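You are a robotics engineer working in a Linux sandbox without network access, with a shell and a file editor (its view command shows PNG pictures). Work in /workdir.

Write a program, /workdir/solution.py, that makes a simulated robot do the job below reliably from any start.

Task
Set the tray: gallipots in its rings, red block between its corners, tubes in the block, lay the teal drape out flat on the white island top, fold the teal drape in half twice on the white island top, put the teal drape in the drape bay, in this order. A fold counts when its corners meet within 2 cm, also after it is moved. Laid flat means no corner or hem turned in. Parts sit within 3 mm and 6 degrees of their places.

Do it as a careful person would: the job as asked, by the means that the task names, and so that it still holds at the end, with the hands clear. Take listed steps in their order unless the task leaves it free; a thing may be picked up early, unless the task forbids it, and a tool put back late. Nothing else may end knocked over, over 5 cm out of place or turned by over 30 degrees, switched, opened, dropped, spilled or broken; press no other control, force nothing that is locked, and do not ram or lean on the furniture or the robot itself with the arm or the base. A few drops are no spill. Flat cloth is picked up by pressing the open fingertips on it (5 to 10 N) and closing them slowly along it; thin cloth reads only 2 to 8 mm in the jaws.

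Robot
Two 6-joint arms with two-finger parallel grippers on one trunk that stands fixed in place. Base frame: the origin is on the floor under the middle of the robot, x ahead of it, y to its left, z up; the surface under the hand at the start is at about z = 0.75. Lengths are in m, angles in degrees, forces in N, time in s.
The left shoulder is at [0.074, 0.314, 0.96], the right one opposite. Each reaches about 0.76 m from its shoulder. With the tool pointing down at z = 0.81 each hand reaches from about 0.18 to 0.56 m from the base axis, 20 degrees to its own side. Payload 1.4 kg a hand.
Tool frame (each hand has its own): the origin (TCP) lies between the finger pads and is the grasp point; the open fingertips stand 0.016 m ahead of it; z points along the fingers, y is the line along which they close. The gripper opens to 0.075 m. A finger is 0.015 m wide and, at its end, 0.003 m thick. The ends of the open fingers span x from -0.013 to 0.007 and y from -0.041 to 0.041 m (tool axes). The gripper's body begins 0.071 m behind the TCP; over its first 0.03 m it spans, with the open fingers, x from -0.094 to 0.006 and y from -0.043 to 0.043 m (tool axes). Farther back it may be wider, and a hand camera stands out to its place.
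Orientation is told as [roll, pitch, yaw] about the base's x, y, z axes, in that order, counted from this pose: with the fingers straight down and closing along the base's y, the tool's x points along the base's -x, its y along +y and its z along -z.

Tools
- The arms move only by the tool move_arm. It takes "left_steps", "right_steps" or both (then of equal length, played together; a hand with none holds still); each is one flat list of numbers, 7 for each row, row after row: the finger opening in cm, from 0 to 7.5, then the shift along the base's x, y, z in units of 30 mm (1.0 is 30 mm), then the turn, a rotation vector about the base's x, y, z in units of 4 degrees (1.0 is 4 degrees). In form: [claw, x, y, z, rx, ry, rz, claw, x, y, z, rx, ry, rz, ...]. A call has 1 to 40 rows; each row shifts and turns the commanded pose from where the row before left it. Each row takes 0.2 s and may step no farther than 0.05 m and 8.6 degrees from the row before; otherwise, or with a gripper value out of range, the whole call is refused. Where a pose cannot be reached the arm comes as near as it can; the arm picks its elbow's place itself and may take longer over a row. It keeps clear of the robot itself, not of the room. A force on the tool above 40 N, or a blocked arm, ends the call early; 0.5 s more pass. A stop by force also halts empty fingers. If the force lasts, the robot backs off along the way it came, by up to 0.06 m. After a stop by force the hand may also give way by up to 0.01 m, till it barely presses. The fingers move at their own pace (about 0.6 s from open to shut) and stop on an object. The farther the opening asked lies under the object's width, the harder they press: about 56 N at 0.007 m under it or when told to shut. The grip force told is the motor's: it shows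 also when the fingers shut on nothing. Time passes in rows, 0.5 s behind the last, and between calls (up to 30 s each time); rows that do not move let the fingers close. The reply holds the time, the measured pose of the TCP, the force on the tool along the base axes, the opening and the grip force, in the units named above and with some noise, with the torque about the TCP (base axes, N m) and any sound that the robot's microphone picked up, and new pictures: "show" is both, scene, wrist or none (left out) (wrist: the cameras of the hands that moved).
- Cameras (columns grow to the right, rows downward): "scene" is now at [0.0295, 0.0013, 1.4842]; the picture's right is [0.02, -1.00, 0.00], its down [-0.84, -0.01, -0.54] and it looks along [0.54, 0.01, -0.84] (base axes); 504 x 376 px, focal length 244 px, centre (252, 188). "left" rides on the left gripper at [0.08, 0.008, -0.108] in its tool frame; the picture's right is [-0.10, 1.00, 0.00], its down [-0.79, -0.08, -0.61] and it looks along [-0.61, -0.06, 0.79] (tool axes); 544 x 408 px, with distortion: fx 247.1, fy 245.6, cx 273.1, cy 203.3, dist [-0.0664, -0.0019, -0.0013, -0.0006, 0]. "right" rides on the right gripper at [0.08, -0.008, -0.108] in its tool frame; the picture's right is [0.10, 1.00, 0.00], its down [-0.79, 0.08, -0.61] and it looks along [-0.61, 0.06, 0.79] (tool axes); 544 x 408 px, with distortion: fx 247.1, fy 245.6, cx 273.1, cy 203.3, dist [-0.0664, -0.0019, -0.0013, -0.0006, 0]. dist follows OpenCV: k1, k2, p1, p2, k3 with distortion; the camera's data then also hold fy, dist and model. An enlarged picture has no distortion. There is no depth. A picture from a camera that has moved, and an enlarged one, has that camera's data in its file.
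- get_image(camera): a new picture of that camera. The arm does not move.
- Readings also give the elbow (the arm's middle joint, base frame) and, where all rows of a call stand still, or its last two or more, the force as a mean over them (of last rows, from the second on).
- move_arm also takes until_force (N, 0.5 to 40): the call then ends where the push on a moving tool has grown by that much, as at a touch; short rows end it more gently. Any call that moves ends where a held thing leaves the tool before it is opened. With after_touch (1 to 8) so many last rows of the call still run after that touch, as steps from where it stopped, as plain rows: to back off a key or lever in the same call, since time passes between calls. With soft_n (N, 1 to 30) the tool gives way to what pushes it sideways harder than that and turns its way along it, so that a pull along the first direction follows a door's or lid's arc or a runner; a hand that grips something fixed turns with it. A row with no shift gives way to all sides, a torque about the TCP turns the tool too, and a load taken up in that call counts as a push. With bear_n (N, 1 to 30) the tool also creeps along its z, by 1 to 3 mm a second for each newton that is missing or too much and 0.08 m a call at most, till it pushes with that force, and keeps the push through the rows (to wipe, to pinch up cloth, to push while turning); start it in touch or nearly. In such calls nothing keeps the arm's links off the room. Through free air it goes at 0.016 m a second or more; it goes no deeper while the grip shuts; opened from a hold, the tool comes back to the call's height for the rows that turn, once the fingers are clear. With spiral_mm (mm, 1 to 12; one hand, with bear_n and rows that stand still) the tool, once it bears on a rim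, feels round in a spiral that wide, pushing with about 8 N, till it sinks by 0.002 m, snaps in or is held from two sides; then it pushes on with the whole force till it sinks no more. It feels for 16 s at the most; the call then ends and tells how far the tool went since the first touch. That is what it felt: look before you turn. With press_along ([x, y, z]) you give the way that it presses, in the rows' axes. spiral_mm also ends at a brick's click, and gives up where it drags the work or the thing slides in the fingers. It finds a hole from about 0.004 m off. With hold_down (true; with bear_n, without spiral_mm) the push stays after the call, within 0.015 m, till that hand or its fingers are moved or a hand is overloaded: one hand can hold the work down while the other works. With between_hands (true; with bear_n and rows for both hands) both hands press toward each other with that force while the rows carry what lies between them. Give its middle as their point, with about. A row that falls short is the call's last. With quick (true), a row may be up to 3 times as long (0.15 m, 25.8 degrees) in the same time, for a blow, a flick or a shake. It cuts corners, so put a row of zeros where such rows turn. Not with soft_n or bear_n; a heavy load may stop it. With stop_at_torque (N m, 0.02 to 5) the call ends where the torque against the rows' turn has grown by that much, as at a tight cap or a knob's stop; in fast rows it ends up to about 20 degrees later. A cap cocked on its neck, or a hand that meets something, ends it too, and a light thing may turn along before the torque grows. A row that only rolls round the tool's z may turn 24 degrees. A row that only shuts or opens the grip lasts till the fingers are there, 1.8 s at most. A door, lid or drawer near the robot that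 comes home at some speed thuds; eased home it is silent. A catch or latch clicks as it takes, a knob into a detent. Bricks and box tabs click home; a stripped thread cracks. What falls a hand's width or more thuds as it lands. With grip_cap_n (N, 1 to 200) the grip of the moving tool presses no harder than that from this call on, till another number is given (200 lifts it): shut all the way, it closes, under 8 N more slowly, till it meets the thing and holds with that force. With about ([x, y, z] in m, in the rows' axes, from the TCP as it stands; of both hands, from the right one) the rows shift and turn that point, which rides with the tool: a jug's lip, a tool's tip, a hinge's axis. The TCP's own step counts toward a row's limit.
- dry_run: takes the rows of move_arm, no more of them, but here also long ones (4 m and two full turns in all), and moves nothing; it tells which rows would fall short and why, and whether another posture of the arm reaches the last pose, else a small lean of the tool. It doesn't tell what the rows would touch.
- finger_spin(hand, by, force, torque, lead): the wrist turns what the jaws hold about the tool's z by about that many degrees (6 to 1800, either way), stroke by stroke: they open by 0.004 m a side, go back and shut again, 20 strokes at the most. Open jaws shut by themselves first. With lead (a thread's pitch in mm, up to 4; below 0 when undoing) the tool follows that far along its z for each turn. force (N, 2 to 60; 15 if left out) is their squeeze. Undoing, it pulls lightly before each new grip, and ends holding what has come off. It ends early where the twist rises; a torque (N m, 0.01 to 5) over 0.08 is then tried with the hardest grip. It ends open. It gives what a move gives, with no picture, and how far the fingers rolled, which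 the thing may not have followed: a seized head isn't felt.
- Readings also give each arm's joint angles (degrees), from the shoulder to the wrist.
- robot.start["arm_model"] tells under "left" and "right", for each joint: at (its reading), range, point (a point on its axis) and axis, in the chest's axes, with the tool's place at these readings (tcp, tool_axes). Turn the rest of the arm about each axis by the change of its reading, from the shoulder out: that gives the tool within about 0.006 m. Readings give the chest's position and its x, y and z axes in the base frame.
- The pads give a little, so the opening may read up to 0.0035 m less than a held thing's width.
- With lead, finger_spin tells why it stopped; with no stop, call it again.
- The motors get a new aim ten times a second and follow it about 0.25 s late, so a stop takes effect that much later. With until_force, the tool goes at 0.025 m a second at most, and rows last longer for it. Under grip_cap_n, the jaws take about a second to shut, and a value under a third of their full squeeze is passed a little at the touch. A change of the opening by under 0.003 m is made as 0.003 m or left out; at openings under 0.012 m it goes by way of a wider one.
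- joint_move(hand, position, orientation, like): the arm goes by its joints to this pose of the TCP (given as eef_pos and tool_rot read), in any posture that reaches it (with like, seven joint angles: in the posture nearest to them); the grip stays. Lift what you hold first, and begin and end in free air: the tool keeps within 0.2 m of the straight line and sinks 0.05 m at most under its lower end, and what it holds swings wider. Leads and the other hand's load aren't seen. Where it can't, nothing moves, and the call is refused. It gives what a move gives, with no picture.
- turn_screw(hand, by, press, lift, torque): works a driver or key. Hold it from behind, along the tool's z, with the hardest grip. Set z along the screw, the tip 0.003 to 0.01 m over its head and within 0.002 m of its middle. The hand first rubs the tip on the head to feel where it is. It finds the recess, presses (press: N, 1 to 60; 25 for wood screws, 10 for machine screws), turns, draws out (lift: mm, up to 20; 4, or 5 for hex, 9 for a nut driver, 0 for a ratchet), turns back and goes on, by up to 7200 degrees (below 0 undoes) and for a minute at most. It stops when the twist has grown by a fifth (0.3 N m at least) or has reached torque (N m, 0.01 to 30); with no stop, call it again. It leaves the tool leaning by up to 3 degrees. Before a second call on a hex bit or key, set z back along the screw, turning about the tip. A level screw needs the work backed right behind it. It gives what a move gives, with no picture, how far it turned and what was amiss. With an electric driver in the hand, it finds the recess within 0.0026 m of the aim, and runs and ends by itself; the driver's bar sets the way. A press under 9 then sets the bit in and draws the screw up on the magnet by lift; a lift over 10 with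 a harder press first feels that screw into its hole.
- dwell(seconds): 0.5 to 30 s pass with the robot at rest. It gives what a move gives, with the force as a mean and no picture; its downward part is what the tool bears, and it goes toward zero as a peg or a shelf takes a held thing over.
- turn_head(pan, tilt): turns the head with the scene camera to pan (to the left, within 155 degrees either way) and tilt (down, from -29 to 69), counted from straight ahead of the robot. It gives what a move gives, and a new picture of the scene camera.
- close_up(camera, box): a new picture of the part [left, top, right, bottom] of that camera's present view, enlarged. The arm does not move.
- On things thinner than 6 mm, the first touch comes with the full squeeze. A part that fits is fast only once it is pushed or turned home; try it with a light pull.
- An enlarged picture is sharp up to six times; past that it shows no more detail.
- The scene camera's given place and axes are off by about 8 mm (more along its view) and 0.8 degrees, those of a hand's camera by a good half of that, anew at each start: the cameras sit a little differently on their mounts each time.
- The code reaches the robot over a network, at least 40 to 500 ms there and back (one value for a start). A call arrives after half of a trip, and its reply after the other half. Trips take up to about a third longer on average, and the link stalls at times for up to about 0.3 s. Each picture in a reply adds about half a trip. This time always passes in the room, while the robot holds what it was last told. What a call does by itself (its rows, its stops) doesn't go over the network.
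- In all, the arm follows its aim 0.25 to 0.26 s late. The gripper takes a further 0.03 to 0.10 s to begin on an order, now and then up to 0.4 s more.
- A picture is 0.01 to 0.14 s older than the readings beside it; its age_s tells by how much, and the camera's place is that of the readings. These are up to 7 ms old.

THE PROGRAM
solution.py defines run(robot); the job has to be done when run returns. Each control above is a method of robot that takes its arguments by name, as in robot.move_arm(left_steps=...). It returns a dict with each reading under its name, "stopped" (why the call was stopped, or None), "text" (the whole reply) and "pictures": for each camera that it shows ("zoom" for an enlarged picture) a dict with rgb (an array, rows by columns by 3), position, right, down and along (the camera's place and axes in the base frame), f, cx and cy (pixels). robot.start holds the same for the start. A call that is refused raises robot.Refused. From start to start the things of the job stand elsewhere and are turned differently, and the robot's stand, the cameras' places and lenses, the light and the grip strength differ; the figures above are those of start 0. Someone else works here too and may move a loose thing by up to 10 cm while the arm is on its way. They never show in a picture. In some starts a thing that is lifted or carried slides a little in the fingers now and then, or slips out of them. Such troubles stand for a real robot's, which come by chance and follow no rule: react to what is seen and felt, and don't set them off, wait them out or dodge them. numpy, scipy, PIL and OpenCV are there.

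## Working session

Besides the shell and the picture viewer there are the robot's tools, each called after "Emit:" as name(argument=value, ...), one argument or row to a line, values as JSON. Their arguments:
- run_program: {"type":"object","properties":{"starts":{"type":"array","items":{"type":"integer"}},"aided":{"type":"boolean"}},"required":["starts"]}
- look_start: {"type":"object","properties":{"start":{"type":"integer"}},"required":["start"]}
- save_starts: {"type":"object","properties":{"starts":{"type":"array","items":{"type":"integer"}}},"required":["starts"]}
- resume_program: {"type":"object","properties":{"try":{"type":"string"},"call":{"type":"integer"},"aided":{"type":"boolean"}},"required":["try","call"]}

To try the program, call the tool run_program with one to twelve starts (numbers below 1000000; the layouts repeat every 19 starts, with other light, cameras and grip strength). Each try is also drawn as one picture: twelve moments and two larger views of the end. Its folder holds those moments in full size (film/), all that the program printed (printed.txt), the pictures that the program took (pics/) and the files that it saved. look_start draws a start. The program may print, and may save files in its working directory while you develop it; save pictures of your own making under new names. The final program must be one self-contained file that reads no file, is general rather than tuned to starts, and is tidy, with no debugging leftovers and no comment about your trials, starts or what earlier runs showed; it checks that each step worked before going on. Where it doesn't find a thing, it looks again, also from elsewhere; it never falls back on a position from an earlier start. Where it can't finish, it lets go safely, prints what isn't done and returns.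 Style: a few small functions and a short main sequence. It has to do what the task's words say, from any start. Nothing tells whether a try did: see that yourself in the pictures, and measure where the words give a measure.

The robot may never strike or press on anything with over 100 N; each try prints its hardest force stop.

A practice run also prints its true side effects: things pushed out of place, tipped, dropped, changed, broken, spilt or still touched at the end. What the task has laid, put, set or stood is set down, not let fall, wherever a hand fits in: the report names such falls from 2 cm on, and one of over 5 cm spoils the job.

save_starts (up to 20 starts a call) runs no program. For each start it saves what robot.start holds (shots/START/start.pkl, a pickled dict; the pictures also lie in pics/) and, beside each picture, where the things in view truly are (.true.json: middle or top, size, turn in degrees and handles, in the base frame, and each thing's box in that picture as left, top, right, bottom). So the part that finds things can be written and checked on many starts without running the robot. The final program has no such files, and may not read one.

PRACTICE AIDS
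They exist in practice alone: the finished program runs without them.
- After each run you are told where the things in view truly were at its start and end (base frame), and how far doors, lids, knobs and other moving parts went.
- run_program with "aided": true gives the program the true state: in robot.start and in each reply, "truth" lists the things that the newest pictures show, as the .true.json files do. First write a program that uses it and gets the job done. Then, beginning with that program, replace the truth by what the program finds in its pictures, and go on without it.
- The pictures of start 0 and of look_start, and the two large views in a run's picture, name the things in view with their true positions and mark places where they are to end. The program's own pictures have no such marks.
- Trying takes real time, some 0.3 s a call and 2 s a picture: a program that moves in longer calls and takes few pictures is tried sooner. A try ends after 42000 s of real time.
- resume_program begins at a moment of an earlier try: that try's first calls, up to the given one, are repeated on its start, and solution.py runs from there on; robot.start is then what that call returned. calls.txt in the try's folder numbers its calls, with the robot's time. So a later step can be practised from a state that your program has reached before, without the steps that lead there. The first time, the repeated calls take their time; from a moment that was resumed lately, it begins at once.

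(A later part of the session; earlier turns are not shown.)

Emit:
run_program(
  starts=[244,249,250,251,237,239],
  aided=true,
)

```text
start 244: the program ran to its end; ended at 386 s after 299 calls; force stops 0; side effects: none; picture: runs/173_start244/film.png
truly, at the start (base frame, m): steel gallipot middle [0.262, 0.363, 0.765], turned -61.0 degrees; steel gallipot middle [0.371, 0.385, 0.765], turned -90.0 degrees; red tube block middle [0.444, 0.384, 0.764], turned -98.0 degrees; flushing tube middle [0.533, 0.353, 0.794], turned -83.0 degrees; flushing tube middle [0.577, 0.358, 0.794], turned -83.0 degrees; teal drape middle [0.407, -0.274, 0.756], its own corners [[0.333, -0.114, 0.751], [0.246, -0.456, 0.751], [0.464, -0.411, 0.751], [0.549, -0.084, 0.751]], 48% lying open; white island top top [0.475, -0.165, 0.75], turned -90.0 degrees; drape bay top [0.486, 0.18, 0.754], turned -90.0 degrees; transfer tray middle [0.428, 0.18, 0.76], turned -90.0 degrees; island labels drawer middle [0.36, 0.115, 0.617], slid to 0.0 (shut 0.0, open 0.361)
truly, at the end (base frame, m): steel gallipot middle [0.299, 0.198, 0.769], turned -153.0 degrees; steel gallipot middle [0.3, 0.268, 0.77], turned -104.0 degrees; red tube block middle [0.299, 0.105, 0.768], turned -89.0 degrees; flushing tube middle [0.3, 0.089, 0.799], turned -146.0 degrees; flushing tube middle [0.299, 0.121, 0.799], turned -170.0 degrees; teal drape middle [0.407, -0.274, 0.756], its own corners [[0.333, -0.114, 0.751], [0.246, -0.456, 0.751], [0.464, -0.411, 0.751], [0.549, -0.084, 0.751]], 48% lying open; white island top top [0.475, -0.165, 0.75], turned -90.0 degrees; drape bay top [0.486, 0.18, 0.754], turned -90.0 degrees; island denuding drawer middle [0.36, -0.495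, 0.617], slid to 0.0 (shut 0.0, open 0.361); yellow carry incubator lid middle [0.329, -0.905, 0.913], turned to -0.0 degrees (shut 0.0, open 95.0); yellow carry incubator middle [0.34, -0.905, 0.838], turned 90.0 degrees
truly, parts that move: island labels drawer slides from 0 (shut) to 361 (open) mm: 0 at the start, 0 to 0 on the way, 0 at the end; island denuding drawer slides from 0 (shut) to 361 (open) mm: 0 at the start, 0 to 0 on the way, 0 at the end; yellow carry incubator lid turns from 0 (shut) to 95 (open) degrees: -0 at the start, -0 to -0 on the way, -0 at the end; island tissue drawer slides from 0 (shut) to 361 (open) mm: 0 at the start, 0 to 0 on the way, 0 at the end; island fourth cable flap turns from 0 (shut) to 95 (open) degrees: -0 at the start, -0 to -0 on the way, -0 at the end

start 249: the program ran to its end; ended at 347 s after 277 calls; force stops 0; side effects: none; picture: runs/173_start249/film.png
truly, at the start (base frame, m): steel gallipot middle [0.286, 0.352, 0.765], turned -104.0 degrees; steel gallipot middle [0.37, 0.327, 0.765], turned -84.0 degrees; red tube block middle [0.484, 0.326, 0.764], turned -111.0 degrees; flushing tube middle [0.573, 0.314, 0.794], turned -62.0 degrees; flushing tube middle [0.612, 0.335, 0.794], turned -62.0 degrees; teal drape middle [0.353, -0.274, 0.756], its own corners [[0.236, -0.142, 0.751], [0.249, -0.494, 0.751], [0.446, -0.39, 0.751], [0.435, -0.053, 0.751]], 48% lying open; white island top top [0.475, -0.215, 0.75], turned -90.0 degrees; drape bay top [0.486, 0.13, 0.754], turned -90.0 degrees; transfer tray middle [0.428, 0.13, 0.76], turned -90.0 degrees; island labels drawer middle [0.36, 0.065, 0.617], slid to 0.0 (shut 0.0, open 0.361)
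truly, at the end (base frame, m): steel gallipot middle [0.299, 0.218, 0.769], turned -25.0 degrees; steel gallipot middle [0.299, 0.148, 0.769], turned -90.0 degrees; red tube block middle [0.3, 0.054, 0.768], turned -90.0 degrees; flushing tube middle [0.298, 0.036, 0.799], turned -124.0 degrees; flushing tube middle [0.3, 0.07, 0.799], turned -125.0 degrees; teal drape middle [0.353, -0.274, 0.756], its own corners [[0.236, -0.142, 0.751], [0.249, -0.494, 0.751], [0.446, -0.39, 0.751], [0.435, -0.053, 0.751]], 48% lying open; white island top top [0.475, -0.215, 0.75], turned -90.0 degrees; drape bay top [0.486, 0.13, 0.754], turned -90.0 degrees; island denuding drawer middle [0.36, -0.545, 0.617], slid to 0.0 (shut 0.0, open 0.361)
truly, parts that move: island labels drawer slides from 0 (shut) to 361 (open) mm: 0 at the start, 0 to 0 on the way, 0 at the end; island denuding drawer slides from 0 (shut) to 361 (open) mm: 0 at the start, 0 to 0 on the way, 0 at the end; yellow carry incubator lid turns from 0 (shut) to 95 (open) degrees: -0 at the start, -0 to -0 on the way, -0 at the end; island tissue drawer slides from 0 (shut) to 361 (open) mm: 0 at the start, 0 to 0 on the way, 0 at the end

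start 250: the program ran to its end; ended at 539 s after 350 calls; force stops 0; side effects: none; picture: runs/173_start250/film.png
truly, at the start (base frame, m): steel gallipot middle [0.314, 0.423, 0.765], turned 122.0 degrees; steel gallipot middle [0.399, 0.449, 0.765], turned -63.0 degrees; red tube block middle [0.531, 0.421, 0.764], turned -99.0 degrees; flushing tube middle [0.629, 0.447, 0.794], turned -86.0 degrees; flushing tube middle [0.673, 0.45, 0.794], turned -86.0 degrees; teal drape middle [0.429, -0.178, 0.756], its own corners [[0.363, -0.015, 0.751], [0.259, -0.352, 0.751], [0.479, -0.318, 0.751], [0.58, 0.004, 0.751]], 47% lying open; white island top top [0.525, -0.115, 0.75], turned -90.0 degrees; drape bay top [0.536, 0.23, 0.754], turned -90.0 degrees; transfer tray middle [0.478, 0.23, 0.76], turned -90.0 degrees; island labels drawer middle [0.41, 0.165, 0.617], slid to 0.0 (shut 0.0, open 0.361)
truly, at the end (base frame, m): steel gallipot middle [0.35, 0.248, 0.769], turned 93.0 degrees; steel gallipot middle [0.35, 0.318, 0.769], turned -89.0 degrees; red tube block middle [0.351, 0.156, 0.768], turned -91.0 degrees; flushing tube middle [0.351, 0.173, 0.799], turned 76.0 degrees; flushing tube middle [0.351, 0.141, 0.799], turned -124.0 degrees; teal drape middle [0.429, -0.178, 0.756], its own corners [[0.363, -0.015, 0.751], [0.259, -0.352, 0.751], [0.479, -0.318, 0.751], [0.58, 0.004, 0.751]], 47% lying open; white island top top [0.525, -0.115, 0.75], turned -90.0 degrees; drape bay top [0.536, 0.231, 0.754], turned -90.0 degrees; yellow carry incubator lid middle [0.379, -0.855, 0.913], turned to -0.0 degrees (shut 0.0, open 95.0); island denuding drawer middle [0.41, -0.445, 0.617], slid to 0.0 (shut 0.0, open 0.361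); yellow carry incubator middle [0.39, -0.855, 0.838], turned 90.0 degrees; transfer tray middle [0.478, 0.231, 0.76], turned -90.0 degrees; yellow carry incubator latch middle [0.497, -0.855, 0.933], turned to 0.0 degrees (shut 0.0, open 90.0)
truly, parts that move: island labels drawer slides from 0 (shut) to 361 (open) mm: 0 at the start, 0 to 0 on the way, 0 at the end; yellow carry incubator lid turns from 0 (shut) to 95 (open) degrees: -0 at the start, -0 to -0 on the way, -0 at the end; island denuding drawer slides from 0 (shut) to 361 (open) mm: 0 at the start, 0 to 0 on the way, 0 at the end; island tissue drawer slides from 0 (shut) to 361 (open) mm: 0 at the start, 0 to 0 on the way, 0 at the end; yellow carry incubator latch turns from 0 (shut) to 90 (open) degrees: 0 at the start, 0 to 0 on the way, 0 at the end; island fourth cable flap turns from 0 (shut) to 95 (open) degrees: -0 at the start, -0 to -0 on the way, -0 at the end

start 251: the program ran to its end; ended at 416 s after 297 calls; force stops 0; side effects: none; picture: runs/173_start251/film.png
truly, at the start (base frame, m): steel gallipot middle [0.306, 0.308, 0.765], turned -158.0 degrees; steel gallipot middle [0.438, 0.328, 0.765], turned -105.0 degrees; red tube block middle [0.497, 0.331, 0.764], turned -91.0 degrees; flushing tube middle [0.553, 0.345, 0.794], turned -90.0 degrees; flushing tube middle [0.597, 0.345, 0.794], turned -90.0 degrees; teal drape middle [0.443, -0.259, 0.756], its own corners [[0.305, -0.148, 0.751], [0.378, -0.493, 0.751], [0.554, -0.357, 0.751], [0.486, -0.026, 0.751]], 47% lying open; white island top top [0.525, -0.215, 0.75], turned -90.0 degrees; drape bay top [0.536, 0.13, 0.754], turned -90.0 degrees; transfer tray middle [0.478, 0.13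, 0.76], turned -90.0 degrees; island labels drawer middle [0.41, 0.065, 0.617], slid to 0.0 (shut 0.0, open 0.361); white tube stand middle [0.575, 0.345, 0.763], turned -90.0 degrees
truly, at the end (base frame, m): steel gallipot middle [0.349, 0.148, 0.769], turned -161.0 degrees; steel gallipot middle [0.349, 0.218, 0.769], turned -109.0 degrees; red tube block middle [0.35, 0.054, 0.768], turned -89.0 degrees; flushing tube middle [0.35, 0.039, 0.799], turned -145.0 degrees; flushing tube middle [0.349, 0.071, 0.799], turned -34.0 degrees; teal drape middle [0.443, -0.259, 0.756], its own corners [[0.305, -0.148, 0.751], [0.378, -0.493, 0.751], [0.554, -0.357, 0.751], [0.486, -0.026, 0.751]], 47% lying open; white island top top [0.525, -0.215, 0.75], turned -90.0 degrees; drape bay top [0.536, 0.13, 0.754], turned -90.0 degrees; island denuding drawer middle [0.41, -0.545, 0.617], slid to 0.0 (shut 0.0, open 0.361)
truly, parts that move: island labels drawer slides from 0 (shut) to 361 (open) mm: 0 at the start, 0 to 0 on the way, 0 at the end; island denuding drawer slides from 0 (shut) to 361 (open) mm: 0 at the start, 0 to 0 on the way, 0 at the end; island tissue drawer slides from 0 (shut) to 361 (open) mm: 0 at the start, 0 to 0 on the way, 0 at the end; island fourth cable flap turns from 0 (shut) to 95 (open) degrees: -0 at the start, -0 to -0 on the way, -0 at the end

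start 237: the program ran to its end; ended at 276 s after 202 calls; force stops 0; side effects: none; picture: runs/173_start237/film.png
truly, at the start (base frame, m): steel gallipot middle [0.295, 0.306, 0.765], turned -78.0 degrees; steel gallipot middle [0.361, 0.283, 0.765], turned -91.0 degrees; red tube block middle [0.435, 0.279, 0.764], turned -99.0 degrees; flushing tube middle [0.529, 0.255, 0.794], turned -75.0 degrees; flushing tube middle [0.571, 0.266, 0.794], turned -75.0 degrees; teal drape middle [0.462, -0.344, 0.756], its own corners [[0.314, -0.248, 0.751], [0.423, -0.584, 0.751], [0.583, -0.43, 0.751], [0.482, -0.108, 0.751]], 48% lying open; white island top top [0.475, -0.265, 0.75], turned -90.0 degrees; drape bay top [0.486, 0.08, 0.754], turned -90.0 degrees; transfer tray middle [0.428, 0.08, 0.76], turned -90.0 degrees; island labels drawer middle [0.36, 0.015, 0.617], slid to 0.0 (shut 0.0, open 0.361); white tube stand middle [0.55, 0.261, 0.763], turned -75.0 degrees
truly, at the end (base frame, m): steel gallipot middle [0.3, 0.169, 0.769], turned -79.0 degrees; steel gallipot middle [0.299, 0.099, 0.769], turned -89.0 degrees; red tube block middle [0.3, 0.005, 0.768], turned -91.0 degrees; flushing tube middle [0.42, 0.135, 0.794], turned -100.0 degrees; flushing tube middle [0.571, 0.266, 0.794], turned -76.0 degrees; teal drape middle [0.462, -0.344, 0.756], its own corners [[0.314, -0.248, 0.751], [0.423, -0.584, 0.751], [0.583, -0.43, 0.751], [0.482, -0.108, 0.751]], 48% lying open; white island top top [0.475, -0.265, 0.75], turned -90.0 degrees; drape bay top [0.486, 0.08, 0.754], turned -90.0 degrees; island denuding drawer middle [0.36, -0.595, 0.617], slid to 0.0 (shut 0.0, open 0.361)
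truly, parts that move: island labels drawer slides from 0 (shut) to 361 (open) mm: 0 at the start, 0 to 0 on the way, 0 at the end; island denuding drawer slides from 0 (shut) to 361 (open) mm: 0 at the start, 0 to 0 on the way, 0 at the end
Stopped because a tube would not sit in its place. Not done: set the tray.

start 239: the program ran to its end; ended at 357 s after 240 calls; force stops 0; side effects: none; picture: runs/173_start239/film.png
truly, at the start (base frame, m): steel gallipot middle [0.26, 0.421, 0.765], turned 161.0 degrees; steel gallipot middle [0.35, 0.411, 0.765], turned -94.0 degrees; red tube block middle [0.465, 0.419, 0.764], turned 109.0 degrees; flushing tube middle [0.581, 0.422, 0.794], turned -111.0 degrees; flushing tube middle [0.623, 0.407, 0.794], turned -111.0 degrees; teal drape middle [0.469, -0.171, 0.756], its own corners [[0.376, -0.021, 0.751], [0.332, -0.371, 0.751], [0.543, -0.3, 0.751], [0.587, 0.035, 0.751]], 47% lying open; white island top top [0.475, -0.115, 0.75], turned -90.0 degrees; drape bay top [0.486, 0.23, 0.754], turned -90.0 degrees; transfer tray middle [0.428, 0.23, 0.76], turned -90.0 degrees; island labels drawer middle [0.36, 0.165, 0.617], slid to 0.0 (shut 0.0, open 0.361)
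truly, at the end (base frame, m): steel gallipot middle [0.3, 0.318, 0.77], turned 133.0 degrees; steel gallipot middle [0.284, 0.256, 0.775], turned -98.0 degrees; red tube block middle [0.299, 0.156, 0.768], turned 90.0 degrees; flushing tube middle [0.33, 0.236, 0.762], turned -18.0 degrees; flushing tube middle [0.299, 0.14, 0.799], turned -168.0 degrees; teal drape middle [0.469, -0.171, 0.756], its own corners [[0.376, -0.021, 0.751], [0.332, -0.371, 0.751], [0.543, -0.3, 0.751], [0.587, 0.035, 0.751]], 47% lying open; white island top top [0.475, -0.115, 0.75], turned -90.0 degrees; drape bay top [0.486, 0.23, 0.754], turned -90.0 degrees; yellow carry incubator lid middle [0.329, -0.855, 0.913], turned to -0.0 degrees (shut 0.0, open 95.0); island denuding drawer middle [0.36, -0.445, 0.617], slid to 0.0 (shut 0.0, open 0.361); yellow carry incubator middle [0.34, -0.855, 0.838], turned 90.0 degrees; yellow carry incubator latch middle [0.447, -0.855, 0.933], turned to 0.0 degrees (shut 0.0, open 90.0); transfer tray middle [0.428, 0.23, 0.76], turned -90.0 degrees
truly, parts that move: island labels drawer slides from 0 (shut) to 361 (open) mm: 0 at the start, 0 to 0 on the way, 0 at the end; island denuding drawer slides from 0 (shut) to 361 (open) mm: 0 at the start, 0 to 0 on the way, 0 at the end; yellow carry incubator lid turns from 0 (shut) to 95 (open) degrees: -0 at the start, -0 to -0 on the way, -0 at the end; yellow carry incubator latch turns from 0 (shut) to 90 (open) degrees: 0 at the start, 0 to 0 on the way, 0 at the end; island tissue drawer slides from 0 (shut) to 361 (open) mm: 0 at the start, 0 to 0 on the way, 0 at the end; island fourth cable flap turns from 0 (shut) to 95 (open) degrees: -0 at the start, -0 to -0 on the way, -0 at the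 end
Stopped because no free tube was found. Not done: set the tray.
```

```bash
cd /workdir && for d in runs/173_start*; do echo == $d; grep "NOTE key\|FAILED" $d/log.txt | grep -v "obstacle\|holes" | cut -c1-140; done; grep "NOTE see tube\|NOTE survey" runs/173_start237/log.txt
```

```text
== runs/173_start237
NOTE key DROP 0.46 [([420, 134, 794], 1), ([571, 266, 794], 0)]
NOTE key SLIPPED test
NOTE key SLIPPED the tube is not where it was seen
NOTE key SLIPPED the tube is not where it was seen
NOTE key fallen 160 [439, 137] 23 [([420, 135, 794], 0), ([571, 266, 794], 0)]
NOTE key lying 162 None
NOTE key SLIPPED the tube does not lie where it was seen
NOTE key fallen 168 [439, 136] 28 [([420, 135, 794], 0), ([571, 266, 794], 0)]
NOTE key lying 170 None
NOTE key SLIPPED the tube does not lie where it was seen
NOTE key fallen 176 [440, 137] 28 [([420, 135, 794], 0), ([571, 266, 794], 0)]
NOTE key lying 178 None
NOTE key SLIPPED the tube does not lie where it was seen
NOTE key fallen 184 [439, 137] 24 [([420, 135, 794], 0), ([571, 266, 794], 0)]
NOTE key lying 186 None
NOTE key SLIPPED the tube does not lie where it was seen
NOTE key fallen 192 [439, 137] 23 [([420, 135, 794], 0), ([571, 266, 794], 0)]
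NOTE key lying 194 None
NOTE key SLIPPED the tube does not lie where it was seen
NOTE FAILED Failed('a tube would not sit in its place') [('run', 2113), ('attempt', 2101), ('set_tray', 1305), ('set_part', 1300)]
== runs/173_start239
NOTE key DROP 0.76 [([329, 198, 762], 89), ([619, 407, 794], 0)]
NOTE key SLIPPED test
NOTE key fallen 180 [336, 216] 89 [([329, 198, 762], 89), ([298, 140, 799], 0)]
NOTE key lying 182 ([333, 220], [-3, 3], 1)
NOTE key pinched 0.0159 [1, -1, -1]
NOTE key lying 194 ([427, 276], [-4, -2], 0)
NOTE key cap 0.047 0.0 [0, 1, 2]
NOTE key cap -0.047 0.0168 [1, 0, 2]
NOTE key stand [-2, 1, -5] [-0.6  0.4  0.2]
NOTE key DROP 0.85 [([330, 236, 762], 89), ([299, 140, 799], 0)]
NOTE key SLIPPED test
NOTE FAILED Failed('no free tube was found') [('run', 2113), ('attempt', 2101), ('set_tray', 1305), ('set_part', 1283), ('choose_part', 980)
== runs/173_start244
NOTE key SLIPPED the gallipot is not in the fingers
NOTE key SLIPPED the gallipot is not in the fingers
NOTE key DROP 0.3 [([464, 282, 794], 0), ([576, 358, 794], 0)]
NOTE key SLIPPED test
NOTE key DROP 0.71 [([300, 88, 799], 0), ([384, 192, 794], 0)]
NOTE key SLIPPED test
== runs/173_start249
NOTE key SLIPPED the gallipot is not where it was seen
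NOTE key DROP 0.63 [([403, 146, 794], 0), ([610, 334, 794], 0)]
NOTE key SLIPPED test
NOTE key DROP 0.87 [([299, 38, 799], 0), ([342, 102, 794], 1)]
NOTE key SLIPPED test
== runs/173_start250
NOTE key SLIPPED the red block is not where it was seen
NOTE key DROP 0.81 [([437, 115, 770], 78), ([671, 450, 794], 0)]
NOTE key SLIPPED test
NOTE key SLIPPED the tube is not where it was seen
NOTE key SLIPPED the tube is not where it was seen
NOTE key fallen 209 [440, 125] 180 [([437, 115, 770], 78), ([350, 138, 799], 0)]
NOTE key lying 211 ([449, 123], [9, -2], 1)
NOTE key pinched 0.0192 [-4, -2, 0]
NOTE key SLIPPED the tube is not in the fingers
NOTE key fallen 224 [438, 126] 176 [([435, 117, 769], 78), ([350, 139, 799], 0)]
NOTE key lying 226 ([446, 124], [7, -2], 4)
NOTE key pinched 0.019 [-7, -3, 0]
NOTE key SLIPPED the tube is not in the fingers
NOTE key fallen 239 [430, 174] 8 [([428, 160, 770], 77), ([351, 140, 799], 0)]
NOTE key lying 241 ([432, 173], [1, -1], 2)
NOTE key pinched 0.0156 [-4, 0, 0]
NOTE key lying 253 ([448, 290], [-7, 1], 3)
NOTE key cap 0.047 0.0 [0, 2, 3]
NOTE key cap -0.047 0.0169 [0, 1, 1]
NOTE key stand [-4, -1, -3] [-0.9  1.2  0.3]
NOTE key DROP 0.31 [([435, 248, 794], 0), ([351, 140, 799], 0)]
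NOTE key SLIPPED test
NOTE key fallen 291 [427, 265] 27 [([435, 248, 794], 0), ([351, 140, 799], 0)]
NOTE key lying 293 None
NOTE key SLIPPED the tube does not lie where it was seen
== runs/173_start251
NOTE key DROP 0.48 [([453, 201, 794], 0), ([596, 345, 794], 0)]
NOTE key SLIPPED test
NOTE key DROP 0.16 [([350, 38, 799], 0), ([626, 165, 763], 89)]
NOTE key SLIPPED test
NOTE key fallen 222 [645, 189] 34 [([350, 38, 799], 0), ([626, 165, 763], 89)]
NOTE key lying 224 ([648, 197], [3, 8], 8)
NOTE key pinched 0.0153 [-2, 0, 6]
NOTE key lying 236 ([467, 188], [-11, 2], 4)
NOTE key cap 0.047 0.0 [0, 0, 4]
NOTE key cap -0.047 0.0169 [1, -1, 2]
NOTE key stand [-4, 2, -6] [-0.4  1.4 -0.1]
NOTE survey [2, 1, 1]
NOTE survey [2, 1, 1]
NOTE survey [2, 1, 1]
NOTE survey [2, 1, 1]
NOTE see tube 123 [60] [541.6 256.6 749.1]
NOTE see tube 126 [53] [539.3 258.8 753.9]
NOTE see tube 130 [55] [538.4 257.9 755.5]
NOTE survey [2, 1, 2]
NOTE see tube 145 [-3] None
NOTE survey [2, 1, 2]
NOTE see tube 154 [-2] None
NOTE survey [2, 1, 2]
NOTE survey [2, 1, 2]
NOTE survey [2, 1, 2]
NOTE survey [2, 1, 2]
NOTE survey [2, 1, 2]
```

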